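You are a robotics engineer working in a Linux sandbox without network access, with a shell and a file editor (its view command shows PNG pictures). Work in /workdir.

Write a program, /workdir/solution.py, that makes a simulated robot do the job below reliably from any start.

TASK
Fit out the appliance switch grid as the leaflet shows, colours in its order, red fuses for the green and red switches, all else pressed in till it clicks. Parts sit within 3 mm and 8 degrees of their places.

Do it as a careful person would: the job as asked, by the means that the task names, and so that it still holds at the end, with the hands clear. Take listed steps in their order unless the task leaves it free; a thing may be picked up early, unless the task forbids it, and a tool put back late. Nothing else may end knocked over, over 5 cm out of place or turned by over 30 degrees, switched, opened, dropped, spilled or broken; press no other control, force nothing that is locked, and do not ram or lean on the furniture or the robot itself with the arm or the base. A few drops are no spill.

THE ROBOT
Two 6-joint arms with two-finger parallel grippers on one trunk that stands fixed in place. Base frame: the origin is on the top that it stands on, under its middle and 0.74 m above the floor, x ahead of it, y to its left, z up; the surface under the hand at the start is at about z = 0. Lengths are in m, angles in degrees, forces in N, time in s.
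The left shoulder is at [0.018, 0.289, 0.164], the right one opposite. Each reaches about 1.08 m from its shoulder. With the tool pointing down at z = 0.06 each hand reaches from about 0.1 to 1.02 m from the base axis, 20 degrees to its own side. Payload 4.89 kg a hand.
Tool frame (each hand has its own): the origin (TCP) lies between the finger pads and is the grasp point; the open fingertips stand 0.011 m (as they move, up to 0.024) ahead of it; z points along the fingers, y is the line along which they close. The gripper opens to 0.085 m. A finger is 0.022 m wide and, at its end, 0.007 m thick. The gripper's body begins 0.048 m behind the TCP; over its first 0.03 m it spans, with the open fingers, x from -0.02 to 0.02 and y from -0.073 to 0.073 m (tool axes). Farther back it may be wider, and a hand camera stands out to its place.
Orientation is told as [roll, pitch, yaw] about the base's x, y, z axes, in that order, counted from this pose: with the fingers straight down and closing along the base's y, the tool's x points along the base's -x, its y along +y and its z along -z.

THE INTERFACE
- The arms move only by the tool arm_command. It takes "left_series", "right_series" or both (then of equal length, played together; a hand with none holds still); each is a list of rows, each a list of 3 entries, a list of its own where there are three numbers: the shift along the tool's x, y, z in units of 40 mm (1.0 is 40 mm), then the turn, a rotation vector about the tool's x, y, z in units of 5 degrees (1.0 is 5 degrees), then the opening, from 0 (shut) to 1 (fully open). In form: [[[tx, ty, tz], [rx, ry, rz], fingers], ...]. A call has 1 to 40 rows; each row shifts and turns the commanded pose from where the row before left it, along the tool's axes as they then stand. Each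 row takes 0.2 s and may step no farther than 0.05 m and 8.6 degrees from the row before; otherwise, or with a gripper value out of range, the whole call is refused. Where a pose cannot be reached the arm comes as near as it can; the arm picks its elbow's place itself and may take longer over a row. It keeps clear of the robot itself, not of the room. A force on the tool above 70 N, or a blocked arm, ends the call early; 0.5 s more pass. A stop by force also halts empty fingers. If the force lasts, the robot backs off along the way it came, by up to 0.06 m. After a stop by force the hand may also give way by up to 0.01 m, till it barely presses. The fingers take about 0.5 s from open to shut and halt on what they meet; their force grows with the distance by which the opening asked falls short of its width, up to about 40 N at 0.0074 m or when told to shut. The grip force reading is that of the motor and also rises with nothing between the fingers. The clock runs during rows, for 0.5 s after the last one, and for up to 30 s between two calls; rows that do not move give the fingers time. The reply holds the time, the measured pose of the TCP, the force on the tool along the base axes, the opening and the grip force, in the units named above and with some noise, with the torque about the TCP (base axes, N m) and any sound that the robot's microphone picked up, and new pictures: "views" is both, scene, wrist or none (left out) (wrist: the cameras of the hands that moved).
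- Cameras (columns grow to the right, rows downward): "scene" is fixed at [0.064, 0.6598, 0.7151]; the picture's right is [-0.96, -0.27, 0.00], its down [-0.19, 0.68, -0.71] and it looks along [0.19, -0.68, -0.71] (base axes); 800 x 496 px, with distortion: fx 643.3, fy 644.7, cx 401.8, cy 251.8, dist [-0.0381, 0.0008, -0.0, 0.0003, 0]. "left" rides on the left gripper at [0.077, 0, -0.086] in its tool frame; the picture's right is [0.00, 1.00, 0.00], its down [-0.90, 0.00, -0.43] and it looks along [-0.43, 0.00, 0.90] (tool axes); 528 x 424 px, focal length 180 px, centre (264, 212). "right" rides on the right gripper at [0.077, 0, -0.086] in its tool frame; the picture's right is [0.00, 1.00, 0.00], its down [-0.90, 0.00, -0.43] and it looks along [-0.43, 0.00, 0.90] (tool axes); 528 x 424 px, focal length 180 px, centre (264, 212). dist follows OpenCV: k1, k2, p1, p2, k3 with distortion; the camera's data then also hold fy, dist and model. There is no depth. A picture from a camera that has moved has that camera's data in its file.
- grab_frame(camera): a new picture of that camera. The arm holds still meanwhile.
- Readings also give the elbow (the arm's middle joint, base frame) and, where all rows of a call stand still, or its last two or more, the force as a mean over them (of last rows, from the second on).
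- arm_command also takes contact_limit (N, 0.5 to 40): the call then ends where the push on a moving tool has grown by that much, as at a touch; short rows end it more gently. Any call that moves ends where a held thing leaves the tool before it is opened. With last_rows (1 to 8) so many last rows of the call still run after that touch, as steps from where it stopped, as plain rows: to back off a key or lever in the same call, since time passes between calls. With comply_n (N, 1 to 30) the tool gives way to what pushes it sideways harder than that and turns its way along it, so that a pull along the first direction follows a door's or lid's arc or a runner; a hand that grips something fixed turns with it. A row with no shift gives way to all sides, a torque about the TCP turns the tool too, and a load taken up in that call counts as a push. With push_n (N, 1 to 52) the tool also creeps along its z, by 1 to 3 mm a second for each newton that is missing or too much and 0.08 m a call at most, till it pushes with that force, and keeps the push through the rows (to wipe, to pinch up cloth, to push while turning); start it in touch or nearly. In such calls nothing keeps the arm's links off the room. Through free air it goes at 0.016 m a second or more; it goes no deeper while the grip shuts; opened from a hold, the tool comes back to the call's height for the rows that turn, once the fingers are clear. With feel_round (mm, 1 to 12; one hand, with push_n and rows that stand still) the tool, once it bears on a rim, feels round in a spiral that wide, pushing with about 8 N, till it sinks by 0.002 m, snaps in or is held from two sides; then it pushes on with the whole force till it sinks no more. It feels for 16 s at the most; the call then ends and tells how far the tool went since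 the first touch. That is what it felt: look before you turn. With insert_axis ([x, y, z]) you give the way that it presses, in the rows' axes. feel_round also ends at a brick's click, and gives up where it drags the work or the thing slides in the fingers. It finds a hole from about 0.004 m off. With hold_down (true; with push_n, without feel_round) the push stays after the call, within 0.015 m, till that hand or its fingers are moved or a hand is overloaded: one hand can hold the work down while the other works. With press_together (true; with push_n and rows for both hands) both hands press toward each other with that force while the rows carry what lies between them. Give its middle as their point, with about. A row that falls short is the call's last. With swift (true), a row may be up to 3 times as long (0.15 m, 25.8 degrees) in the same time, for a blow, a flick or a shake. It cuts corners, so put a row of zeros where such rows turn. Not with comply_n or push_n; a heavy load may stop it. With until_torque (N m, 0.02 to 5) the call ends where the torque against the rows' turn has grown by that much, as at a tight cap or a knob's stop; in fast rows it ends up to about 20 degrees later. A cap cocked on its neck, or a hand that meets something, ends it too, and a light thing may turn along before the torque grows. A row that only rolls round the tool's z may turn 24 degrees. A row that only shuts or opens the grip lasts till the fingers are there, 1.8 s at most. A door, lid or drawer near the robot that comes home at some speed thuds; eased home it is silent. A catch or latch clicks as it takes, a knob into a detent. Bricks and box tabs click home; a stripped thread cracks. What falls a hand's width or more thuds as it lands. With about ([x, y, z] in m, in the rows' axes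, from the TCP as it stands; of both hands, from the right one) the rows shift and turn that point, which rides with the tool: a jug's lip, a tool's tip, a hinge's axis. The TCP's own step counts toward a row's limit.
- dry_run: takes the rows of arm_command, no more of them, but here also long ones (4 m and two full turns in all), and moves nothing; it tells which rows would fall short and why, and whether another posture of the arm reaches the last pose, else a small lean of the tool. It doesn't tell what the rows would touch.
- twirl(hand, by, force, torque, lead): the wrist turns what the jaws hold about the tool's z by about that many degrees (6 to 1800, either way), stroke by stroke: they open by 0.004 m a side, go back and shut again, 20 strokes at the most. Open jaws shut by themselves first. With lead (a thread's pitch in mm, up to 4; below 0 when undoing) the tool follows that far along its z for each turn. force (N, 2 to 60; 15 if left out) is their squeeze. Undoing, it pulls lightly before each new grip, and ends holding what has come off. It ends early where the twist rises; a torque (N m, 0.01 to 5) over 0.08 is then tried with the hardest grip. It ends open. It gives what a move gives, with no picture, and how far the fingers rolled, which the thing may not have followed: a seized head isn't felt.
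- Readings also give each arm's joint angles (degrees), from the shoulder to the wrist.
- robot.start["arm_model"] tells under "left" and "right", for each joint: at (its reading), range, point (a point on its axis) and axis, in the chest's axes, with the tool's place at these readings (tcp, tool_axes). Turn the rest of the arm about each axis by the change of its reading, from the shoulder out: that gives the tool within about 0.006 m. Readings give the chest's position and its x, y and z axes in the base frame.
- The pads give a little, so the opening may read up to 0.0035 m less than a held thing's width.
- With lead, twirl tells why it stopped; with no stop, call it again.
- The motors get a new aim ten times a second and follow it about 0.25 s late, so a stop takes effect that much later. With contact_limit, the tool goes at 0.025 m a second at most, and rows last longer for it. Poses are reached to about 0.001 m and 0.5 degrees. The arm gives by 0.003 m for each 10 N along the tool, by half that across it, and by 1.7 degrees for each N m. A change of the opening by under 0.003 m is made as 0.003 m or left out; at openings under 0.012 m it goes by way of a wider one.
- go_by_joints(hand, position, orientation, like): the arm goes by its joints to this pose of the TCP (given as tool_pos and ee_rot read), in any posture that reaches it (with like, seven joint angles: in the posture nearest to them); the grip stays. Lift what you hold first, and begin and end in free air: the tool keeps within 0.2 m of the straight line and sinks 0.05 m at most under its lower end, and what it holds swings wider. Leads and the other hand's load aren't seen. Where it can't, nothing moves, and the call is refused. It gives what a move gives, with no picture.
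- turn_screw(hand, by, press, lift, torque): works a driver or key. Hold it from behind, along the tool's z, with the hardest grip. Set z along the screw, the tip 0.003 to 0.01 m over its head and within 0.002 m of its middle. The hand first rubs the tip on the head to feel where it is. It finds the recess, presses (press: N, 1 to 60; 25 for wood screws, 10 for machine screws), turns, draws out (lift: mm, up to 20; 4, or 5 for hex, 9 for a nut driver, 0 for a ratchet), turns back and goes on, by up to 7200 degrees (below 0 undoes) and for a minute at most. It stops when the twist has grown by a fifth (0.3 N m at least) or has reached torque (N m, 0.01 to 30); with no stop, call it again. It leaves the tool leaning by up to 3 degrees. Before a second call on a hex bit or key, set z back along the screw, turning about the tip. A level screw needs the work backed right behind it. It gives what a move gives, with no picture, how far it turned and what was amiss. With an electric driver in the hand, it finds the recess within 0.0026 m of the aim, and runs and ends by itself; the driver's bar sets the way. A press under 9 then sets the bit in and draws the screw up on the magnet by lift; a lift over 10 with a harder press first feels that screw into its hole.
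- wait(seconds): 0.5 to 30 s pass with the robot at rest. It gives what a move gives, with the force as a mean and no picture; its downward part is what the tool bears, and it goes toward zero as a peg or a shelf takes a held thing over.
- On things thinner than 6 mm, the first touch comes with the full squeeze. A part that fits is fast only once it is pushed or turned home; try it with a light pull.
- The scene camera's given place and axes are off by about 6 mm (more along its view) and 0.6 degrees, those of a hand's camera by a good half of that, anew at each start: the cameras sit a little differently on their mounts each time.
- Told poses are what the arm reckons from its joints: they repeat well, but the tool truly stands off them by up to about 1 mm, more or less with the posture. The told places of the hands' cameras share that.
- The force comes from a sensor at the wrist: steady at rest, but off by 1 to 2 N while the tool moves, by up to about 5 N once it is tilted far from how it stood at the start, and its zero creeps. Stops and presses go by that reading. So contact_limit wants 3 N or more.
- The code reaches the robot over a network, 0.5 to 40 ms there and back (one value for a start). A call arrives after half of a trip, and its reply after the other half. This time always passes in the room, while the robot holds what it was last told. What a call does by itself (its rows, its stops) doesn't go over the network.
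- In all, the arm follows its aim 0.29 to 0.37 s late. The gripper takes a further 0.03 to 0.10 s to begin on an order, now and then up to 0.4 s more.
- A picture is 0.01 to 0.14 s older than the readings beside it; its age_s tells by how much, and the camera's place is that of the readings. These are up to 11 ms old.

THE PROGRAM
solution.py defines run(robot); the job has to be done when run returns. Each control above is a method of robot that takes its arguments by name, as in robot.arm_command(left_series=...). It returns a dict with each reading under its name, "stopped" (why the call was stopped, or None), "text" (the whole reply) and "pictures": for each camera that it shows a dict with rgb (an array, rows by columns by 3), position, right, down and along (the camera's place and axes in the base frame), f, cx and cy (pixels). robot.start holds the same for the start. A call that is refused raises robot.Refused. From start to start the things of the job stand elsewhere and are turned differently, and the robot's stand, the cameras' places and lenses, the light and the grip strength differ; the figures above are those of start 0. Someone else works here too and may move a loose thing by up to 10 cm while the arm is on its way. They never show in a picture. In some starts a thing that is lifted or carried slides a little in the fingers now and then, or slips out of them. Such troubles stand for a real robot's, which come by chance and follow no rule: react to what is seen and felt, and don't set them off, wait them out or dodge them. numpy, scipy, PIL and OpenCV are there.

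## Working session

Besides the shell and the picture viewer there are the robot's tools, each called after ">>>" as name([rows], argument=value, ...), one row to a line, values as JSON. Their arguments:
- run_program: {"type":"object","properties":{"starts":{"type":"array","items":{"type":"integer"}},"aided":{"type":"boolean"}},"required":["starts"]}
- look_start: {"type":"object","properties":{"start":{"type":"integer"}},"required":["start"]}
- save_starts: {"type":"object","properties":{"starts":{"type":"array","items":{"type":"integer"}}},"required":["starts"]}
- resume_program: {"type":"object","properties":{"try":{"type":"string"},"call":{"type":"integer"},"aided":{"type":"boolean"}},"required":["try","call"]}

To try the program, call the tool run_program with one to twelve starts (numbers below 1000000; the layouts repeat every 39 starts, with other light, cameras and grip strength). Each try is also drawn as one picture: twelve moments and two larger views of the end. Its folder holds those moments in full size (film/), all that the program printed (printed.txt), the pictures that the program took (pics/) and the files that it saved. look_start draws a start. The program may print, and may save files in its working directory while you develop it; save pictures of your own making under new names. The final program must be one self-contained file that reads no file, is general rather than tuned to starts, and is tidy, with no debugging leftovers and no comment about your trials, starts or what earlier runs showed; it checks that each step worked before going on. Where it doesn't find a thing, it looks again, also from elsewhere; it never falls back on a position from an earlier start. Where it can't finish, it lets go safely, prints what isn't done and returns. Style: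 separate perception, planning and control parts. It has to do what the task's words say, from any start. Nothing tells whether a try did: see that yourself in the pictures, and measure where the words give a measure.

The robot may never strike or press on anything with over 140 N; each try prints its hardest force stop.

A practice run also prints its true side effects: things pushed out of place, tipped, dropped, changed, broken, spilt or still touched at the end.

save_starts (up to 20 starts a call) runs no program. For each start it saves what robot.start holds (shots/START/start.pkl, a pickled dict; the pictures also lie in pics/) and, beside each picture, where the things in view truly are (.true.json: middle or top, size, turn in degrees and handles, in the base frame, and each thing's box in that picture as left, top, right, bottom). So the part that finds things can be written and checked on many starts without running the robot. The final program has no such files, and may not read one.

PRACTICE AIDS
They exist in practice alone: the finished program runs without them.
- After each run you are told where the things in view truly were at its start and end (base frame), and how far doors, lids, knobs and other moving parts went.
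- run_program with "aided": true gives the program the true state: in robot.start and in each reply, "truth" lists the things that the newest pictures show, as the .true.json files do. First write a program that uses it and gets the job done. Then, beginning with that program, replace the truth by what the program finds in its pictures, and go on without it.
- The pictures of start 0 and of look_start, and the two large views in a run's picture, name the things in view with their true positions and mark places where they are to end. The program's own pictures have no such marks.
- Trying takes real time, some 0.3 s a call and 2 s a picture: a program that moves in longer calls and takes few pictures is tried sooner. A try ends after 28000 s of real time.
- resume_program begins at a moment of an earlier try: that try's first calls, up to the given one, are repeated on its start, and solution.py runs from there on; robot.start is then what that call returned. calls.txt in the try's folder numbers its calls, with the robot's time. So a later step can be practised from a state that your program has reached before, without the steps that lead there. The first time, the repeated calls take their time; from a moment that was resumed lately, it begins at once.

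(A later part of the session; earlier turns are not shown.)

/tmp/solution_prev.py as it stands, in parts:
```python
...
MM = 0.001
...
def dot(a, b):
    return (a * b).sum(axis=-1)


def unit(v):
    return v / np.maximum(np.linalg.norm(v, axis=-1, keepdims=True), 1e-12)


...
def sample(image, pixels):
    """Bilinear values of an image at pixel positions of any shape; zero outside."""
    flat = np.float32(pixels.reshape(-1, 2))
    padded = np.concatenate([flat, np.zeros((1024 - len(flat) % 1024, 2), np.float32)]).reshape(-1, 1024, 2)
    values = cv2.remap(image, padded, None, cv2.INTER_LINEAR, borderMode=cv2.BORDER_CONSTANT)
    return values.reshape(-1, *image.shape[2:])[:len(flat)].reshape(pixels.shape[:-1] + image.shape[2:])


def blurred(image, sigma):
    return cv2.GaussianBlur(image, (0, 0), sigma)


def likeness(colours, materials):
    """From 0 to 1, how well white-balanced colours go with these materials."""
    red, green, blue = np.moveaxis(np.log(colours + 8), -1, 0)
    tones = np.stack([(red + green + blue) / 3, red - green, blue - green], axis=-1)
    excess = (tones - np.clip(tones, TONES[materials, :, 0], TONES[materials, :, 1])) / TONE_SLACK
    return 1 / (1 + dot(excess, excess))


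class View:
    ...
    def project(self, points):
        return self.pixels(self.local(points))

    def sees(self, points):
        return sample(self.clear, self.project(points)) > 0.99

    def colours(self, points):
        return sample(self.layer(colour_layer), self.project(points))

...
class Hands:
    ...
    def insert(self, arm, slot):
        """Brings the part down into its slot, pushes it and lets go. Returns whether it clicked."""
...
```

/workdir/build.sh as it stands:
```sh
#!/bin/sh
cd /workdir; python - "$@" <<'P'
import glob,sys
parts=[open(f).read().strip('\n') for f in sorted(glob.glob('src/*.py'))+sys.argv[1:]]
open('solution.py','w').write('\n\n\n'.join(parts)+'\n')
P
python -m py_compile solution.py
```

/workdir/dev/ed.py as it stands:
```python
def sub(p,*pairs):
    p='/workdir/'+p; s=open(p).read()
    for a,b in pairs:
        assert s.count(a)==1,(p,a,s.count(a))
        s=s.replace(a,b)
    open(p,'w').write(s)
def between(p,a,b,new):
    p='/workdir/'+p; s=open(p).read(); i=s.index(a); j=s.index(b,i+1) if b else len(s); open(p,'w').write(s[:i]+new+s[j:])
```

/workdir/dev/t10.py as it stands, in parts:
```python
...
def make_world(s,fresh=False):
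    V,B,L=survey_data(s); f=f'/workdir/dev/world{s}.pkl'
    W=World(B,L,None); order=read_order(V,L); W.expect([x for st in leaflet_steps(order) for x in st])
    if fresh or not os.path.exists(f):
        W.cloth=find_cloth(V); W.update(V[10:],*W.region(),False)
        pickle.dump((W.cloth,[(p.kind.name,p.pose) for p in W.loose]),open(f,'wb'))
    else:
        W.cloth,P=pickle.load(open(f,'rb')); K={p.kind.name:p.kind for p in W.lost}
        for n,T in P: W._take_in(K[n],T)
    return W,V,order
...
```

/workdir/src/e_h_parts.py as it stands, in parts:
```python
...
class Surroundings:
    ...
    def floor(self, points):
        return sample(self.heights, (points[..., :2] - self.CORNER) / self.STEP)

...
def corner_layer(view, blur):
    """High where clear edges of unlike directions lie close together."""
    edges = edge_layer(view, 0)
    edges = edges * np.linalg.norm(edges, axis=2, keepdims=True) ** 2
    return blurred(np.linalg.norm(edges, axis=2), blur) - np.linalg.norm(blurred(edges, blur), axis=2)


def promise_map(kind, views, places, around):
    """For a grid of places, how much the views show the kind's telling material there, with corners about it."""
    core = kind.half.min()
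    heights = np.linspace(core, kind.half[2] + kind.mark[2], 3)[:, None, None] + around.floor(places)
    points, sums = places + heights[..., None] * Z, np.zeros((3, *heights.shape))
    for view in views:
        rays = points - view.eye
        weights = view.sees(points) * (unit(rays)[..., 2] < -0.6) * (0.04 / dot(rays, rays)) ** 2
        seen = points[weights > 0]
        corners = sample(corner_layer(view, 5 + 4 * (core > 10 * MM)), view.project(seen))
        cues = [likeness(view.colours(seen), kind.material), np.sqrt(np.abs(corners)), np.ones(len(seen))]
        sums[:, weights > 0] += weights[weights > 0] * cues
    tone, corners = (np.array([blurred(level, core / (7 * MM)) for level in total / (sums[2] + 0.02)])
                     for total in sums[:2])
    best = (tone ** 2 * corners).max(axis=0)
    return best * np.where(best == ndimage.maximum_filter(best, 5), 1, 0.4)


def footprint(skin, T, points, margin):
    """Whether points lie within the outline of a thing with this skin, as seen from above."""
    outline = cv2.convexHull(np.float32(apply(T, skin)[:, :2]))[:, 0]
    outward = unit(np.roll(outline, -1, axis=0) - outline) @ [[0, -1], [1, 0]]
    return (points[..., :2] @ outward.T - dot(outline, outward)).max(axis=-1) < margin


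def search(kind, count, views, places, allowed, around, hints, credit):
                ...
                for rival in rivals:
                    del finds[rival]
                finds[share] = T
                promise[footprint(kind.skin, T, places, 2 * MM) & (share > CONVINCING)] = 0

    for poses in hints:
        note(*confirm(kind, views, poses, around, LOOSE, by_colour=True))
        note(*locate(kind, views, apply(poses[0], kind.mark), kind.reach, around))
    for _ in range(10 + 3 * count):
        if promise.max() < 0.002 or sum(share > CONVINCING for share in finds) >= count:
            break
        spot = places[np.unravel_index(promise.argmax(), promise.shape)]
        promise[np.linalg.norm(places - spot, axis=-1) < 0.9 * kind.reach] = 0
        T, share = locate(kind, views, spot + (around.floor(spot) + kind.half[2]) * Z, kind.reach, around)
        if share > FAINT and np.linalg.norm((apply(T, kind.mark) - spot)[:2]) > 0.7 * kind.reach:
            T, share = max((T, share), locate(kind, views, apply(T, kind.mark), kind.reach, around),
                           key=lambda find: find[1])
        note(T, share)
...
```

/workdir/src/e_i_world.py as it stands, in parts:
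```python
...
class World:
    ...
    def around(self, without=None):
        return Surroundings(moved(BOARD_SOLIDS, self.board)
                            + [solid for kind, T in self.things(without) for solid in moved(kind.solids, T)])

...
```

```bash
cd /workdir && cat src/c_zz_kinds.py src/e_i_world.py
```

```text
# ----------------------------------------------------------------------------
# The kit: how each kind of part is found, held and fitted
# ----------------------------------------------------------------------------

HALF_FINGER = 11
HALF_TURNS = pose(rotation=np.array([np.eye(3), turn(Z, 180)]))
ALL_TURNS = pose(rotation=np.array([turn(Z, angle) for angle in range(0, 360, 15)]))
FLIPS = pose(rotation=np.array([np.eye(3), turn(X, 180), turn(Y, 180), turn(Z, 180)]))


@dataclass(eq=False)
class Grip:
    """The tool's pose in a part's frame, the width between the fingers, how far they reach down the faces that
    they pinch, and how well the grip serves."""
    pose: np.ndarray
    width: float
    depth: float = 0.0
    merit: float = 0.0


def grips(width, closing, approach, tips, depths, merits):
    """The grips, with the camera on either side, that put the middle of the fingertips at these places."""
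    places = np.array(tips) * MM - approach * fingertip(width * MM)
    axes = [np.column_stack([np.cross(across, approach), across, approach]) for across in (closing, -closing)]
    return [Grip(T, width * MM, depth * MM, merit) for own in axes
            for T, depth, merit in zip(pose(places, own), depths, merits)]


def top_grips(width, top, depth, merit=34, closing=X, shifts=(0,)):
    """Grips from above with the fingertips this deep under the top."""
    tips = [(0, shift, top - depth) for shift in shifts]
    return grips(width, closing, -Z, tips, [depth] * len(tips), merit - np.abs(shifts) / 8)


def patch(*spans):
    """Points spread over a block, given by ranges; a single number is a width about zero."""
    ranges = [span if np.ndim(span) else (-span / 2, span / 2) for span in spans]
    return grid(*(np.linspace(a, b, 1 + math.ceil(abs(b - a) / 1.5)) for a, b in ranges)).reshape(-1, 3)


def under_fingers(points, tips, approach, sideways, margin):
    """For each place of the fingertips, which points lie between the fingers, grown by a margin."""
    return ((points @ approach < (tips @ approach)[:, None] + margin)
            & (np.abs(points @ sideways - (tips @ sideways)[:, None]) < HALF_FINGER + margin))


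def face_grips(width, closing, face, spare=None, rib=None):
    """All fair ways to pinch two faces that lie this far apart, given by the points midway between them.

    spare: points that a grip has to leave free for a handover; rib: points that stand out of the faces."""
    result, middle, full = [], face.mean(axis=0), min(len(face), 160)
    for angle in range(0, 360, 15):
        approach = turn(closing, angle) @ np.roll(closing, 1)
        sideways = np.cross(closing, approach)
        deep, wide = (np.ptp(face @ axis) / 2 for axis in (approach, sideways))
        shifts = np.arange(0, wide + 7, 3)
        steps = grid(np.arange(2 - deep, min(deep + 5, 30 - deep), 2.5), np.union1d(shifts, -shifts)).reshape(-1, 2)
        tips = middle + steps @ [approach, sideways]
        covered = functools.partial(under_fingers, tips=tips, approach=approach, sideways=sideways)
        firm, safe = (np.minimum(covered(face, margin=margin).sum(axis=1) / full, 1) for margin in (-1.5, -3.5))
        merits = 5 * np.sqrt(firm) + 3 * np.sqrt(safe) - np.linalg.norm(tips, axis=1) / 12
        if spare is not None:
            merits += 14 * ~covered(spare, margin=1.5).any(axis=1)
        fair = firm > 0.2 if rib is None else (firm > 0.2) & ~covered(rib, margin=1.5).any(axis=1)
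        depths = tips @ approach - np.where(covered(face, margin=-1.5), face @ approach, np.inf).min(axis=1)
        result += grips(width, closing, approach, tips[fair], depths[fair], merits[fair])
    return result


@dataclass(eq=False)
class Handling:
    """fitting: the grips by which the part goes in; lifting: further grips that will get it off the table;
    engage: how far above its seat the part first meets a rim; push: the force to seat it through the grip;
    press: the opening and the level at which fingertips press it till it clicks, if it clicks."""
    fitting: list
    lifting: list
    symmetries: np.ndarray
    engage: float
    push: float
    press: tuple = None


def module_handling(foot):
    body, flange, head, above = (np.add(span, foot) for span in ((3, 24), (24, 26.8), (26.8, 38), (24, 60)))
    lifting = (face_grips(32, X, patch(0, 23.2, body), patch(0, 26, above), patch(0, 26, flange))
               + face_grips(23.2, Y, patch(32, 0, body), patch(44, 0, above), patch(40, 0, flange))
               + face_grips(30, X, patch(0, 21.6, head), rib=patch(0, 26, flange))
               + face_grips(21.6, Y, patch(30, 0, head), rib=patch(40, 0, flange)))
    fitting = top_grips(30, foot + 38, 9.3) + top_grips(21.6, foot + 38, 9.3, 24, Y)
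    return Handling(fitting, lifting, HALF_TURNS, 24 * MM, 45, (33 * MM, (foot + 26.8) * MM))


SWITCH_HANDLING, HOLDER_HANDLING = module_handling(-22), module_handling(-19)
PLATE_HANDLING = Handling(top_grips(58.2, 5, 7.5, shifts=(0, 20, -20, 40, -40)),
                          face_grips(58.2, X, patch(0, 146, 10)) + face_grips(10, Z, patch((16, 29), 146, 0)),
                          FLIPS, 11 * MM, 12, (38 * MM, 5 * MM))
FUSE_HANDLING = Handling(top_grips(6.3, 12.4, 8.4), face_grips(6.3, X, patch(0, 0, 24.8), patch(0, 22, (3, 35))),
                         np.vstack([ALL_TURNS, ALL_TURNS @ FLIPS[1]]), 11 * MM, 5)
CAP_HANDLING = Handling(top_grips(15.8, 8.7, 10.7) + top_grips(15.8, 8.7, 7.3, 30),
                        face_grips(15.8, X, patch(0, 0, 17.4), patch(0, 26, (0.5, 35)))
                        + face_grips(17.4, Z, patch(11, 11, 0)),
                        ALL_TURNS, 14 * MM, 28, (0.0, 8.7 * MM))
STRIP_HANDLING = Handling(top_grips(14, 13, 8, shifts=(0, 10, -10, 20, -20, 30, -30)),
                          face_grips(14, X, patch(0, 112, (-5, 13)), patch(0, 14, 60))
                          + face_grips(26, Z, patch(7, 90, 0), patch(60, 14, 0))
                          + [grip for side in SIGNS for grip in face_grips(
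                              18, Z, patch(14, (side * 45, side * 56), (4, 4)), patch(60, 14, 0), patch(7, 90, 0))],
                          HALF_TURNS[:1], 8 * MM, 28, (0.0, 13 * MM))


@dataclass(eq=False)
class Kind:
    """tilts, spins: the ways the part may lie; mark: a spot inside it of its telling material;
    reach: how far from a promising place that spot may be; homes: its places on the board at the outset;
    family: the colours that such parts come in; slim: whether it is too thin to be judged from one picture."""
    name: str
    solids: list
    handling: Handling
    tilts: tuple
    spins: tuple
    material: int
    reach: float
    mark: tuple = (0, 0, 0)
    homes: tuple = ()
    family: tuple = ()
    slim: bool = False

    def __post_init__(self):
        plain = [solid for solid in self.solids if solid.material not in (HOLE, BRASS)]
        self.shape, self.rough = Shape(self.solids), Shape(plain, 7 * MM)
        self.half = bounds(self.solids)[1]
        self.blocks = [block for block in (bounds([solid]) for solid in plain) if block[1].min() > 0.5 * MM]
        self.radius = np.linalg.norm(self.half)
        self.mark = np.array(self.mark) * MM
        corners = [solid.rims.reshape(-1, 3) for solid in plain]
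        self.skin = np.unique(np.vstack(corners + [Shape(plain, 14 * MM).points]).round(4), axis=0)
        spans = [np.linspace(3 * MM - half, half - 3 * MM, 2 + int(half / (11 * MM))) for half in self.half]
        self.balls = grid(*spans, [4 * MM]).reshape(-1, 4)
        yaws = np.linspace(0, 360, max(18, round(self.radius / 0.0014)), endpoint=False)
        self.rotations = np.array([turn(Z, yaw) @ turn(Y, tilt) @ turn(Z, spin) for tilt in self.tilts
                                   for spin in (self.spins if tilt % 180 else [0]) for yaw in yaws])


SWITCH_COLOURS = (BLUE, GREEN, YELLOW, RED)
MODULE_LIES = dict(tilts=(0, 30, 62, 86, 110, 145, 180), spins=np.arange(0, 180, 22.5), reach=12 * MM)
SWITCHES = {colour: Kind(COLOUR_NAMES[colour] + " switch", switch_solids(colour), SWITCH_HANDLING,
                         material=colour, mark=(0, 0, 19), family=SWITCH_COLOURS, **MODULE_LIES)
            for colour in SWITCH_COLOURS}
HOLDER = Kind("fuse holder", holder_solids(), HOLDER_HANDLING, material=DARK, **MODULE_LIES)
PLATE = Kind("cover plate", plate_solids(), PLATE_HANDLING, (0,), (0,), WHITE, 75 * MM,
             homes=((120, -200, 24), (120, 200, 24)))
FUSES = {colour: Kind(COLOUR_NAMES[colour] + " fuse", fuse_solids(), FUSE_HANDLING, (0, 60, 90), (0,), colour, 8 * MM,
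                      homes=tuple((-50, y, 24.5) for y in RACK_HOLES), family=(RED, BROWN), slim=True)
         for colour in (RED, BROWN)}
CAP = Kind("fuse cap", cap_solids(), CAP_HANDLING, (0, 50, 90, 130, 180), (0,), DARK, 10 * MM)


def strip_kind(colours):
    return Kind("name strip", strip_solids(colours), STRIP_HANDLING, (0, 90, 180), (0, 180), WHITE, 52 * MM,
                mark=(0, 0, 4), homes=((130, 0, 25),))


@dataclass(eq=False)
class Slot:
    """A place in the box, as the pose of the seated part in the board's frame."""
    kind: Kind
    seat: np.ndarray
    done: bool = False
    attempts: int = 0


def leaflet_steps(order):
    """The slots of each step in the leaflet, for this order of colours from left to right."""
    def row(kinds, x, z):
        return [Slot(kind, pose(np.array([x, y, z]) * MM)) for kind, y in zip(kinds, COLUMNS)]

    fuses = [FUSES[RED if colour in (GREEN, RED) else BROWN] for colour in order]
    return [row([SWITCHES[colour] for colour in order], SWITCH_ROW, 46),
            row([HOLDER] * 4, FUSE_ROW, 43),
            [Slot(PLATE, pose(np.array([x, 0, RIM + 5]) * MM)) for x in (SWITCH_ROW, FUSE_ROW)],
            row(fuses, FUSE_ROW, 63.5),
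            row([CAP] * 4, FUSE_ROW, 71),
            [Slot(strip_kind(order), pose((RIM + 5) * MM * Z))]]
# ----------------------------------------------------------------------------
# Perception: all that is known of the table
# ----------------------------------------------------------------------------

BOARD_SOLIDS = box_solids() + board_solids()
BOARD_BLOCKS = [bounds([solid]) for solid in BOARD_SOLIDS if solid.material in (METAL, WOOD)]
FIRM_SOLIDS = box_solids() + board_solids()[:2]
BOARD_CORNERS = board_solids()[0].rims[0]
LEAFLET_BLOCK = (CARD @ pose((0.15, 0, -0.05)), np.array([0.155, 0.215, 0.055]))
BOARD_PLAY = np.array([2 * MM, 2 * MM, 0.6 * MM, 0.15, 0.15, 1.0])
LOW_AIR = (pose((0.4, 0, 0.025)), np.array([0.3, 0.6, 0.025]))


@dataclass(eq=False)
class Part:
    """A part that is not yet fitted; if it is lost, pose tells where it was last."""
    kind: Kind
    pose: np.ndarray = None
    failed_grips: list = field(default_factory=list)
    misses: int = 0
    failed_presses: int = 0
    sought: bool = False


@dataclass
class Outset:
    """The first views of the table, and where they showed the board and the parts."""
    views: list
    board: np.ndarray
    things: list


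class World:
    """blanks: places where a part seemed to be, and a closer look or the fingers found none."""

    def __init__(self, board, leaflet, cloth):
        self.board, self.leaflet, self.cloth = board, leaflet, cloth
        self.board_sure = True
        self.slots, self.loose, self.lost = [], [], []
        self.outset, self.blanks = None, []

    def expect(self, slots):
        self.slots, self.lost = slots, [Part(slot.kind) for slot in slots]

    def lose(self, part):
        self.take(part)
        self.lost.append(part)
        part.sought = False

    def miss(self, part, side, tool, blank):
        """Notes that this tool pose did not get the part; blank: whether nothing seemed to be there."""
        part.failed_grips.append((side, tool))
        if blank:
            self.blanks.append(part.pose[:3, 3])
        self.lose(part)

    def take(self, part):
        self.loose = [other for other in self.loose if other is not part]

    def things(self, without=None):
        """The kind and the pose of each part that is fitted or lies about."""
        return ([(slot.kind, self.board @ slot.seat) for slot in self.slots if slot.done]
                + [(part.kind, part.pose) for part in self.loose if part is not without])

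    def stands_in(self, slot, part):
        """Whether the part is in the slot, so that at most a press is wanting."""
        handling = slot.kind.handling
        if part.kind is not slot.kind or part.failed_presses > 1:
            return False
        seat = most_like(self.board @ slot.seat @ handling.symmetries, part.pose)
        rise = np.clip((part.pose - seat)[2, 3], 0, handling.engage - 4.5 * MM)
        return near(part.pose, shifted(seat, rise * Z), 2.8 * MM, 12)

    def around(self, without=None):
        return Surroundings(moved(BOARD_SOLIDS, self.board)
                            + [solid for kind, T in self.things(without) for solid in moved(kind.solids, T)])

    def obstacles(self, without=None):
        groups = [(BOARD_BLOCKS, self.board), ([LEAFLET_BLOCK], self.leaflet)]
        groups += [(kind.blocks, T) for kind, T in self.things(without)]
        return Obstacles([(T @ place, half) for blocks, T in groups for place, half in blocks], self.cloth)

    def airspace(self):
        """Obstacles for moving about: these also keep the hands above any part that is not known."""
        obstacles = self.obstacles()
        high = obstacles.poses[:, 2, 3] + obstacles.spans[:, 2] > 2 * LOW_AIR[1][2]
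        return Obstacles([LOW_AIR, *zip(obstacles.poses[high], obstacles.halves[high])], self.cloth)

    def region(self, margin=0.0):
        """Two corners of the part of the table where the parts may lie."""
        x, y = self.board[:2, 3]
        return np.array([max(x - 0.19 - margin, 0.03), y - 0.39 - margin]), \
            np.array([self.leaflet[0, 3] + 0.01 + margin / 2, y + 0.39 + margin])

    def follow_board(self, views, hiding):
        """The board's pose as these views show it past the hiding solids, or None; it creeps when it is pressed."""
        fitted = [solid for slot in self.slots if slot.done for solid in moved(slot.kind.solids, slot.seat)]
        shape, cover = Shape(FIRM_SOLIDS + fitted, 4 * MM), Shape(hiding, 1.0) if hiding else None
        rotations = np.array([turn(Z, yaw_of(self.board) + yaw) for yaw in np.arange(-4.5, 5, 1.5)])
        places = self.board[:3, 3] + grid(*[np.arange(-21, 22, 3) * MM] * 2, [0.0]).reshape(-1, 3)
        turned, shifted_to = np.divmod(sweep(shape, views[:3], rotations, places, 1.5).argmax(), len(places))
        starts = np.array([self.board, pose(places[shifted_to], rotations[turned])])
        poses = refine(shape, views, starts, firmness(BOARD_PLAY), cover=cover)
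        found, due = support(shape, views, poses, cover, toned=False)
        shares = found / (due + 50)
        best = np.argmax(shares + (0.05, 0))
        self.board_sure = shares[best] > CONVINCING
        if not self.board_sure:
            return None
        self.move_board(levelled(poses[best]))
        return poses[best]

    def move_board(self, T):
        """Notes the board's new pose, and that what lies on it has gone along."""
        for part in self.loose:
            if footprint(BOARD_CORNERS, self.board, part.pose[:3, 3], 0):
                part.pose = T @ inverse(self.board) @ part.pose
        self.board = T

    def over_box(self, points, margin=0.0):
        return np.abs(apply(inverse(self.board), points)[..., :2]).max(axis=-1) < 0.078 + margin

    def open_places(self, kind, places):
        """At which places of a grid a part of this kind can lie, as far as is known."""
        voxels = np.moveaxis((places + 0.02 * Z - np.array(VOLUME)[:, 0]) / VOXEL, -1, 0)
        free = ndimage.map_coordinates(self.cloth, voxels, order=1, mode="nearest") > 8 * MM
        card = apply(inverse(self.leaflet), places)
        free &= (card[..., 0] < 0) | (np.abs(card[..., 1]) > CARD_SIZE[1] * MM / 2)
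        for side in SIDES:
            free &= np.linalg.norm((places - SHOULDER * MIRROR[side])[..., :2], axis=-1) > 0.1
        if self.outset is None:
            free &= ~self.over_box(places)
        margin = 2 * MM + 0.5 * kind.half.min() * (not kind.mark.any())
        for part in self.loose:
            free &= ~footprint(part.kind.skin, part.pose, places, margin)
        for solid in self.around().solids:
            if solid.material == kind.material and kind.family:
                free &= ~footprint(solid.rims.reshape(-1, 3), np.eye(4), places, 3 * MM)
        return free

    def update(self, views, low, high, wary):
        """Checks the loose parts between two corners against fresh views, and seeks the lost ones there.

        wary: whether to distrust what the first views showed as well, though no such part was there."""
        def inside(part):
            return part.pose is not None and np.all((part.pose[:2, 3] > low) & (part.pose[:2, 3] < high))

        for part in list(filter(inside, self.loose)):
            T, share = confirm(part.kind, views, part.pose[None], self.around(part), LOOSE)
            part.pose = T if share > CONVINCING else part.pose
            if share <= CONVINCING:
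                self.lose(part)
        places = grid(*(np.arange(a, b, 3 * MM) for a, b in zip(low, high)), [0.0])[:, :, 0]
        for part in list(self.lost):
            self._seek_at_homes(part.kind, views)
        for kind in sorted(dict.fromkeys(part.kind for part in self.lost), key=search_rank):
            lost = [part for part in self.lost if part.kind is kind]
            hints = [self._likely_poses(part) for part in lost if inside(part)]
            credit = functools.partial(self._credit, kind, wary and all(part.pose is not None for part in lost))
            for T in search(kind, len(lost), views, places, self.open_places(kind, places), self.around(), hints, credit):
                self._take_in(kind, T)
        self.outset = self.outset or Outset(views, self.board, self.things())

    def _likely_poses(self, part):
        """Where the part was last, and how it would stand in the open slots near there."""
        seats = [self.board @ slot.seat for slot in self.slots if slot.kind is part.kind and not slot.done]
        return np.array([part.pose] + [shifted(seat, rise * Z) for seat in seats for rise in (0, part.kind.handling.engage / 2)
                                       if np.linalg.norm((seat - part.pose)[:2, 3]) < 0.03])

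    def _credit(self, kind, wary, T, share):
        """What the share of a find counts for; the box, its shadows and what is fitted in it mimic small parts."""
        def at_a_part(things, reach):
            return any(other is kind and difference(P, T)[0] < reach for other, P in things)

        if at_a_part(self.things(), kind.half.min()):
            return 0.0
        if wary and not at_a_part(self.outset.things, 0.012):
            poses = np.array([T, self.outset.board @ inverse(self.board) @ T])
            before = confirm(kind, self.outset.views, poses, Surroundings(moved(BOARD_SOLIDS, self.outset.board)), SNUG)
            share -= max(before[1] - 0.12, 0.05 * self.over_box(T[:3, 3])) + 0.07 * kind.slim
        return share * 0.8 ** sum(np.linalg.norm(blank - T[:3, 3]) < 0.01 for blank in self.blanks)

    def _seek_at_homes(self, kind, views):
        for home in (self.board @ pose(np.array(home) * MM) for home in kind.homes):
            if all(np.linalg.norm((part.pose - home)[:3, 3]) > 0.01 for part in self.loose):
                T, share = confirm(kind, views, home @ HALF_TURNS, self.around(), SNUG, by_colour=True)
                if self._credit(kind, False, T, share) > (DOUBTFUL if kind.family else CONVINCING):
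                    return self._take_in(kind, T)

    def _take_in(self, kind, T):
        def distance(part):
            return 1.0 if part.pose is None else difference(part.pose, T)[0]

        part = min((part for part in self.lost if part.kind is kind), key=distance)
        if distance(part) > 0.02:
            part.failed_grips, part.misses = [], 0
        part.pose = T
        self.lost.remove(part)
        self.loose.append(part)


def search_rank(kind):
    """Large parts are sought first, so that none of their features is taken for a small one; the strip, last."""
    return kind.handling is STRIP_HANDLING, -kind.radius
```

```bash
cd /workdir && cat src/i_scout.py src/j_skills.py src/k_job.py
```

```text
# ----------------------------------------------------------------------------
# Control: looking about
# ----------------------------------------------------------------------------

SAFE_HEIGHT, NEARBY = 0.38, 0.13
UNSEEN = Obstacles([(pose((0.6, 0, 0.135)), (0.33, 0.9, 0.135))])
BOX_CORNERS = grid([-0.05, 0.05], [-0.05, 0.05], [0.05]).reshape(-1, 3)


def overlook(rig):
    """Finds the board, the leaflet and the clutter from high up. Returns the world and the views."""
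    for arm in rig.arms.values():
        arm.move(shifted(arm.aim, (SAFE_HEIGHT - arm.aim[2, 3]) * Z))
    views = []
    for shift in ((0, 0, 0), (-0.04, -0.04, 0.03), (0.04, 0.04, 0.06)):
        views += rig.tour(overview_stations(np.array(shift)), UNSEEN)
        board, board_share = find_board(views)
        leaflet, leaflet_share = find_leaflet(views, board)
        if min(board_share, leaflet_share) > 0.33:
            balance_white(views, leaflet)
            return World(board, leaflet, find_cloth(views)), views
    raise Trouble("the box or the leaflet is not to be seen")


def looking_spaces(rig, world):
    return {side: free_space(side, world.airspace(), arm.bulk()) for side, arm in rig.arms.items()}


def look_over(rig, world, low, high, count=4):
    """Fresh views of the table between two corners."""
    return rig.tour(survey_stations(looking_spaces(rig, world), low, high, count), world.airspace())


def survey(rig, world, overviews):
    """Looks closely at all the table, and fixes the cameras' mounts, the board and the leaflet. Returns the views."""
    spaces = looking_spaces(rig, world)
    stations = [station for space in spaces.values() for station in calibration_stations(space, world.board)]
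    stations += survey_stations(spaces, *world.region(), known=[forward(*station)[0][0] for station in stations])
    views = rig.tour(stations, world.airspace())
    of_box = [view for view in overviews + views if view.sees(apply(world.board, BOX_CORNERS)).sum() >= 3
              and np.linalg.norm(view.eye - world.board[:3, 3]) < 0.45]
    world.board = levelled(calibrate(Shape(FIRM_SOLIDS, 5 * MM), of_box, world.board))
    card = Shape(leaflet_solids(), 8 * MM)
    world.leaflet = levelled(refine(card, overviews + views, world.leaflet[None], firmness(LEVEL))[0])
    world.cloth = find_cloth(overviews + views)
    return views


def read_leaflet(rig, world, views):
    """The order of the colours, from more views of the drawing if these do not tell."""
    drawing = apply(world.leaflet, np.mean(DRAWN_SWITCHES) * MM * Y)[:2]
    for reach in (0.04, 0.06, 0.09):
        order = read_order(views, world.leaflet)
        if order is not None:
            return order
        views = look_over(rig, world, drawing - reach, drawing + reach / 2, 6)
    raise Trouble("the leaflet's colours cannot be read")


def check_board(rig, world):
    """Looks whether the board is still in its place, and finds it anew if it is not."""
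    views = look_over(rig, world, world.board[:2, 3] - 0.04, world.board[:2, 3] + 0.04, 3)
    if views and world.follow_board(views, []) is not None:
        return
    views += rig.tour(overview_stations(np.zeros(3)), world.airspace())
    board, share = find_board(views)
    if share > DOUBTFUL:
        world.move_board(board)
    if world.follow_board(views, []) is None:
        raise Trouble("the box is not to be seen")


def seek(rig, world, part):
    """Looks for a lost part: where it was last, then all over the table, then beyond."""
    areas = [(*world.region(), True), (*world.region(0.15), False)]
    if part.pose is not None:
        areas.insert(0, (*np.clip([part.pose[:2, 3] - NEARBY, part.pose[:2, 3] + NEARBY], *world.region(0.15)), True))
    part.sought = True
    check_board(rig, world)
    for low, high, wary in areas:
        views = look_over(rig, world, low, high)
        if views:
            world.update(views, low, high, wary)
        if part not in world.lost:
            return
    world.blanks.clear()
# ----------------------------------------------------------------------------
# Control: taking, handing over and fitting a part
# ----------------------------------------------------------------------------

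RESTING = np.array([2 * MM, 2 * MM, 0.4 * MM, 1.0, 1.0, 6.0])
HELD = np.array([0.6 * MM, 0.8 * MM, 0.6 * MM, 0.3, 0.5, 0.3])
HELD_BY_OTHER = np.array([1.0 * MM] * 3 + [0.7] * 3)
IN_SEAT = np.array([0.7 * MM, 0.7 * MM, 1.5 * MM, 2.0, 2.0, 2.0])
ASKEW = 4 * MM
PRESS_FORCE = 50


class Hands:
    def __init__(self, rig, world):
        self.rig, self.world = rig, world

    def go(self, arm, tool, **options):
        return self.rig.go(arm, tool, self.world.airspace(), **options)

    def pick_up(self, pick):
        """Returns the arm, holding the part in free air."""
        arm, part, world = self.rig.arms[pick.side], pick.part, self.world
        arm.set_gap(pick.opening)
        view = self.go(arm, backed(part.pose @ pick.reach, PICK_BACK), picture=True)
        seen, share = confirm(part.kind, [view], part.pose[None], world.around(part), RESTING)
        if share > DOUBTFUL and near(seen, part.pose, 4 * MM, 15):
            part.pose = seen
        elif len(part.failed_grips) < 2 and not part.kind.slim:
            world.miss(part, arm.side, arm.tool, blank=True)
            raise Trouble(f"the {part.kind.name} is not where it was")
        tool = part.pose @ pick.reach
        arm.line(backed(tool, PICK_BACK - 0.02))
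        if not (self._pinch(arm, tool, pick.leeway) and arm.holds(pick.grip.width, ASKEW)):
            part.misses += 1
            world.miss(part, arm.side, tool, blank=arm.gap < MM)
            arm.set_gap(pick.opening)
            arm.line(backed(tool, PICK_BACK))
            raise Trouble(f"the fingers did not get the {part.kind.name}")
        world.take(part)
        arm.load, arm.width, arm.grasp = part, pick.grip.width, grasp_after(arm.tool, tool, pick.grip)
        arm.move(shifted(arm.aim, PICK_BACK * Z), step=0.012, picture=True)
        self.measure_grasp(arm)
        return arm

    def _pinch(self, arm, tool, leeway):
        """Feels its way to a tool pose and shuts the fingers, unless it is stopped short by more than the leeway."""
        left = arm.feel(tool)
        if left > max(leeway, 3 * MM):
            return False
        if left > 1.5 * MM:
            arm.line(backed(arm.aim, 1.2 * MM))
        arm.set_gap(0)
        return True

    def measure_grasp(self, arm):
        """Checks the grip, and finds in the newest picture how the part sits between the fingers."""
        kind, own = arm.load.kind, self.rig.view.side == arm.side
        if not arm.holds(arm.width):
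            raise Trouble(f"the {kind.name} is out of the grip")
        if not (own and kind.slim):
            seen, share = fit_held(kind, self.rig.view, arm.tool @ arm.grasp, arm.tool, arm.fingers(),
                                   HELD if own else HELD_BY_OTHER)
            if share > FAINT:
                arm.grasp = inverse(arm.tool) @ seen

    def hand_over(self, giver, slot):
        """Returns the other arm, holding the part by its top."""
        taker = self.rig.arms[other_side(giver.side)]
        for _ in range(3):
            plan = plan_handover(self.world, slot, giver.side, giver.grip(), -0.5 * MM, self.rig.random)
            if plan is None:
                break
            with contextlib.suppress(NoWay):
                if self._pass(giver, taker, *plan):
                    return taker
        raise Trouble(f"the other hand cannot take the {slot.kind.name}")

    def _pass(self, giver, taker, grip, meeting):
        """Holds the part out at the meeting place. Returns whether the other hand has taken it by this grip."""
        opening = grip.width + 2 * FINGER_ROOMS[0]
        self.go(giver, meeting @ giver.grip().pose, picture=True)
        self.measure_grasp(giver)
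        taker.set_gap(opening)
        self.go(taker, backed(giver.tool @ giver.grasp @ grip.pose, HANDOVER_BACK), picture=True, park=False)
        self.measure_grasp(giver)
        if hands_apart(giver.grip(), [grip])[0] < -MM:
            return False
        tool = giver.tool @ giver.grasp @ grip.pose
        taker.line(backed(tool, HANDOVER_BACK - 0.015))
        if not (self._pinch(taker, tool, 0) and taker.holds(grip.width)):
            taker.set_gap(opening)
            taker.line(backed(tool, HANDOVER_BACK))
            return False
        taker.load, taker.width, taker.grasp = giver.load, grip.width, grasp_after(taker.tool, tool, grip)
        giver.release(2 * RELEASE)
        giver.move(backed(giver.aim, HANDOVER_BACK))
        return True

    def insert(self, arm, slot):
        """Brings the part down into its slot, pushes it and lets go. Returns whether it clicked."""
        world, part, handling = self.world, arm.load, slot.kind.handling
        seat = plan_seating(world, slot, arm.side, arm.grip())
        if seat is None:
            raise Trouble(f"the {slot.kind.name} cannot go in by this grip")

        def tool_at(board, height):
            return shifted(board @ seat @ inverse(arm.grasp), height * Z)

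        def height():
            return (arm.tool @ arm.grasp - board @ seat)[2, 3]

        self.go(arm, tool_at(world.board, handling.engage + HIGH_HOVER), picture=True)
        self.measure_grasp(arm)
        clicks = self.rig.clicks
        for spiral in (3, 4, 6):
            if plan_seating(world, slot, arm.side, arm.grip()) is None:
                break
            arm.move(tool_at(world.board, handling.engage + HOVER), picture=True)
            self.measure_grasp(arm)
            board = world.follow_board([self.rig.view], moved(slot.kind.solids, arm.tool @ arm.grasp) + arm.fingers())
            if board is None:
                break
            arm.line(tool_at(board, handling.engage + HOVER / 2))
            arm.feel(tool_at(board, -MM), slow=HIGH_HOVER)
            if height() > handling.engage - 3.5 * MM:
                arm.push_down(10, feel_round=spiral)
            if arm.holds(arm.width) and height() < handling.engage - 3.5 * MM:
                if self.rig.clicks == clicks:
                    arm.push_down(handling.push)
                part.pose = shifted(board @ seat, max(height(), 0) * Z)
                world.loose.append(part)
                arm.release(RELEASE)
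                arm.line(shifted(arm.aim, 0.04 * Z), picture=True)
                world.follow_board([self.rig.view], moved(part.kind.solids, part.pose))
                return self.rig.clicks > clicks
            arm.move(tool_at(board, handling.engage + HOVER + 0.01))
        arm.move(shifted(arm.aim, 0.03 * Z))
        raise Trouble(f"the {slot.kind.name} does not find its way in")

    def press_home(self, slot):
        """Presses the part in the slot with the fingertips. Returns whether it clicked or is all the way down."""
        plan = plan_press(self.world, slot, self.rig.effort)
        if plan is None:
            raise Trouble(f"there is no room to press the {slot.kind.name}")
        arm, tool, board, clicks = self.rig.arms[plan[0]], plan[1], self.world.board, self.rig.clicks
        arm.set_gap(slot.kind.handling.press[0])
        if not near(arm.tool, shifted(tool, 0.04 * Z), 0.02, 10):
            self.go(arm, shifted(tool, 0.04 * Z), picture=True)
            self.world.follow_board([self.rig.view], [])
            tool = self.world.board @ inverse(board) @ tool
        arm.line(shifted(tool, 0.025 * Z))
        arm.feel(tool, slow=0.03)
        down = -2.3 * MM < (arm.push_down(PRESS_FORCE) - tool)[2, 3] < 0
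        if arm.opening > 0:
            arm.release(RELEASE)
        arm.line(shifted(tool, 0.04 * Z), picture=True)
        return down or self.rig.clicks > clicks

    def sits_in(self, slot, part):
        """Whether the newest picture shows the part standing in the slot."""
        seen, share = confirm(part.kind, [self.rig.view.bared()], part.pose[None], self.world.around(part), IN_SEAT)
        return share > FAINT and self.world.stands_in(slot, replace(part, pose=seen))

    def put_down(self, arm):
        """Sets what the arm holds on free ground."""
        part, tool = arm.load, plan_put_down(self.world, arm.side, arm.bulk())
        if tool is None:
            raise Trouble("there is no free ground")
        self.go(arm, shifted(tool, 0.04 * Z))
        arm.feel(shifted(tool, -0.025 * Z), slow=0.03)
        part.pose = arm.tool @ arm.grasp
        arm.release(2 * RELEASE)
        self.world.lose(part)
        arm.move(shifted(arm.aim, PICK_BACK * Z))

    def drag_free(self, part):
        """Draws a part away from what hems it in, with the fingertips on its top."""
        plan = plan_drag(self.world, part)
        if plan is None:
            raise Trouble(f"the {part.kind.name} cannot be reached")
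        side, tool, shift = plan
        arm = self.rig.arms[side]
        arm.set_gap(0)
        self.go(arm, shifted(tool, PICK_BACK * Z))
        self.world.lose(part)
        arm.feel(shifted(tool, -6 * MM * Z), slow=0.016)
        arm.play(blend(arm.aim, shifted(arm.aim, shift), 12), push_n=6, insert_axis=arm.down())
        part.pose, part.misses = shifted(part.pose, shift), 0
        arm.move(shifted(arm.aim, PICK_BACK * Z))

    def empty(self):
        """Notes what has slipped from the hands, and puts down what has not."""
        for arm in (arm for arm in self.rig.arms.values() if arm.load is not None):
            arm.set_gap(0)
            if arm.gap > 2 * MM:
                self.put_down(arm)
            else:
                arm.load.pose = arm.tool @ arm.grasp
                self.world.lose(arm.load)
                arm.release(2 * RELEASE)


def grasp_after(reached, planned, grip):
    """The part's pose in the tool's frame once the fingers have shut and centred it."""
    return shifted(inverse(grip.pose), (inverse(reached) @ planned)[:3, 3] * (1, 0, 1))
# ----------------------------------------------------------------------------
# The job
# ----------------------------------------------------------------------------

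ATTEMPTS = 8


class Job:
    def __init__(self, robot):
        self.rig, self.setbacks = Rig(robot), (Trouble, robot.Refused)
        self.world = self.hands = None

    def prepare(self):
        """Looks over the table and the leaflet. Returns the slots of each step."""
        self.world, overviews = overlook(self.rig)
        self.hands = Hands(self.rig, self.world)
        views = survey(self.rig, self.world, overviews)
        steps = leaflet_steps(read_leaflet(self.rig, self.world, views))
        self.world.expect([slot for step in steps for slot in step])
        self.world.update(views, *self.world.region(), wary=False)
        return steps

    def do_step(self, slots):
        """Fills these slots, turning to another one whenever one gives trouble."""
        while not all(slot.done for slot in slots):
            slot = min((slot for slot in slots if not slot.done), key=lambda slot: slot.attempts)
            if slot.attempts == ATTEMPTS:
                raise Trouble(f"the {slot.kind.name} could not be fitted")
            slot.attempts += 1
            try:
                if not self.world.board_sure:
                    check_board(self.rig, self.world)
                self.hands.empty()
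                self.fill(slot, self.parts_for(slot))
            except self.setbacks as trouble:
                print(f"Trying again: {trouble}")

    def parts_for(self, slot):
        """The loose parts of the slot's kind, after looking for whatever is lost."""
        world = self.world
        for part in list(world.lost):
            needed = part.kind is slot.kind and not any(other.kind is slot.kind for other in world.loose)
            if part in world.lost and (needed or not part.sought):
                seek(self.rig, world, part)
        parts = [part for part in world.loose if part.kind is slot.kind]
        if not parts:
            raise Trouble(f"no {slot.kind.name} is to be seen")
        return parts

    def fill(self, slot, parts):
        world, hands, handling = self.world, self.hands, slot.kind.handling
        part, clicked = next((part for part in parts if world.stands_in(slot, part)), None), False
        if part is None:
            arm = self.fetch(slot, [part for part in parts if not any(world.stands_in(s, part) for s in world.slots)]
                             or parts)
            part = arm.load
            clicked = hands.insert(arm, slot)
            if not clicked and not hands.sits_in(slot, part):
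                world.lose(part)
                raise Trouble(f"the {slot.kind.name} is not in its place")
        if handling.press is not None and not clicked and not hands.press_home(slot):
            part.failed_presses += 1
            world.lose(part)
            raise Trouble(f"the {slot.kind.name} does not click in")
        world.take(part)
        slot.done = True

    def fetch(self, slot, parts):
        """Returns an arm that holds one of these parts by a grip that can fit it."""
        world, random = self.world, self.rig.random
        picks = list(filter(None, (plan_pick(world, part, slot, random) for part in parts)))
        if not picks:
            self.hands.drag_free(parts[slot.attempts % len(parts)])
            raise Trouble(f"the {slot.kind.name} had to be drawn into the open")
        arm = self.hands.pick_up(max(picks, key=lambda pick: pick.merit))
        if plan_seating(world, slot, arm.side, arm.grip()) is None:
            return self.hands.hand_over(arm, slot)
        return arm

    def finish(self):
        """Lets go of anything that is held, takes the hands clear and tells what is not done."""
        if self.world is None:
            return print("Nothing is fitted.")
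        for action in (self.hands.empty, *(functools.partial(self.park, side) for side in SIDES)):
            try:
                action()
            except self.setbacks as trouble:
                print(f"While clearing the hands: {trouble}")
        missing = [slot.kind.name for slot in self.world.slots if not slot.done]
        print("Not fitted: " + ", ".join(missing) if missing else "All is fitted." if self.world.slots else "Nothing is fitted.")

    def park(self, side):
        self.rig.park(side, self.world.airspace())


def run(robot):
    job = Job(robot)
    try:
        for step in job.prepare():
            job.do_step(step)
    except job.setbacks as trouble:
        print(f"Stopping: {trouble}")
    job.finish()
```

```bash
cd /workdir && cat > /tmp/e1.py <<'E'
import sys; sys.path.insert(0,'/workdir/dev')
from ed import *
between('src/e_h_parts.py','def promise_map(','def footprint(','''def promise_map(kind, views, places, around):
    """For a grid of places, how much the views show the kind's telling material there, with corners about it."""
    core = kind.half.min()
    heights = np.linspace(core, kind.half[2] + kind.mark[2], 3)[:, None, None] + around.floor(places)
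    points, sums = places + heights[..., None] * Z, np.zeros((4, *heights.shape))
    for view in views:
        rays = points - view.eye
        shown = view.sees(points) & (unit(rays)[..., 2] < -0.6)
        seen, weights = points[shown], 0.04 / dot(rays, rays)[shown]
        tone = likeness(view.colours(seen), kind.material)
        corners = np.sqrt(np.abs(sample(corner_layer(view, 5 + 4 * (core > 10 * MM)), view.project(seen))))
        sums[:, shown] += [weights * tone, weights, weights ** 2 * corners, weights ** 2]
    tone, corners = (np.array([blurred(level, core / (7 * MM)) for level in mean])
                     for mean in (sums[0] / (sums[1] + 0.1), sums[2] / (sums[3] + 0.02)))
    best = (tone * corners).max(axis=0)
    return best * np.where(best == ndimage.maximum_filter(best, 5), 1, 0.4)


''')
sub('src/e_h_parts.py',('for _ in range(10 + 3 * count):','for _ in range(14 + 9 * count):'),('promise.max() < 0.002','promise.max() < 0.006'))
E
cat dev/ed.py; python /tmp/e1.py; sed -n '/^def promise_map/,/^def footprint/p' src/e_h_parts.py; ./build.sh dev/log.py; cd dev; (python t10.py 78 79 92 93 94 > /tmp/a.txt 2>&1 & python t10.py 98 99 103 104 115 > /tmp/b.txt 2>&1; wait); cat /tmp/a.txt /tmp/b.txt
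```

```text
def sub(p,*pairs):
    p='/workdir/'+p; s=open(p).read()
    for a,b in pairs:
        assert s.count(a)==1,(p,a,s.count(a))
        s=s.replace(a,b)
    open(p,'w').write(s)
def between(p,a,b,new):
    p='/workdir/'+p; s=open(p).read(); i=s.index(a); j=s.index(b,i+1) if b else len(s); open(p,'w').write(s[:i]+new+s[j:])
def promise_map(kind, views, places, around):
    """For a grid of places, how much the views show the kind's telling material there, with corners about it."""
    core = kind.half.min()
    heights = np.linspace(core, kind.half[2] + kind.mark[2], 3)[:, None, None] + around.floor(places)
    points, sums = places + heights[..., None] * Z, np.zeros((4, *heights.shape))
    for view in views:
        rays = points - view.eye
        shown = view.sees(points) & (unit(rays)[..., 2] < -0.6)
        seen, weights = points[shown], 0.04 / dot(rays, rays)[shown]
        tone = likeness(view.colours(seen), kind.material)
        corners = np.sqrt(np.abs(sample(corner_layer(view, 5 + 4 * (core > 10 * MM)), view.project(seen))))
        sums[:, shown] += [weights * tone, weights, weights ** 2 * corners, weights ** 2]
    tone, corners = (np.array([blurred(level, core / (7 * MM)) for level in mean])
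                     for mean in (sums[0] / (sums[1] + 0.1), sums[2] / (sums[3] + 0.02)))
    best = (tone * corners).max(axis=0)
    return best * np.where(best == ndimage.maximum_filter(best, 5), 1, 0.4)


def footprint(skin, T, points, margin):
78 [9, 10, 11, 12] 127s lost [] 
/workdir/dev/t10.py:16: RuntimeWarning: invalid value encountered in arccos
  U,k=p.pose,p.kind; e=min(T,key=lambda t:np.linalg.norm(t['centre']-U[:3,3])); d=np.linalg.norm(e['centre']-U[:3,3])*1000; tilt=np.degrees(np.arccos(U[2,2]))
79 [9, 10, 11, 12] 111s lost [] 
92 [9, 10, 11, 12] 104s lost [] 
93 [9, 10, 11, 12] 35s lost []  brown fuse(!1,nan/0) red fuse(!1,nan/0) brown fuse(!1,nan/0) red fuse(!1,nan/0)
94 [9, 10, 11, 12] 41s lost []  brown fuse(!1,nan/0) red fuse(!1,nan/0) brown fuse(!1,nan/0)
/workdir/dev/t10.py:16: RuntimeWarning: invalid value encountered in arccos
  U,k=p.pose,p.kind; e=min(T,key=lambda t:np.linalg.norm(t['centre']-U[:3,3])); d=np.linalg.norm(e['centre']-U[:3,3])*1000; tilt=np.degrees(np.arccos(U[2,2]))
98 [9, 10, 11, 12] 45s lost []  brown fuse(!1,nan/0) red fuse(!1,nan/0) brown fuse(!1,nan/0) red fuse(!1,nan/0)
99 [9, 10, 11, 12] 75s lost []  red fuse(!1,nan/0) brown fuse(!1,nan/0)
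103 [9, 10, 11, 12] 39s lost []  brown fuse(!1,nan/0) brown fuse(!1,nan/0) red fuse(!1,nan/0)
104 [9, 10, 11, 12] 43s lost [] 
115 [9, 10, 11, 12] 64s lost [] 
```

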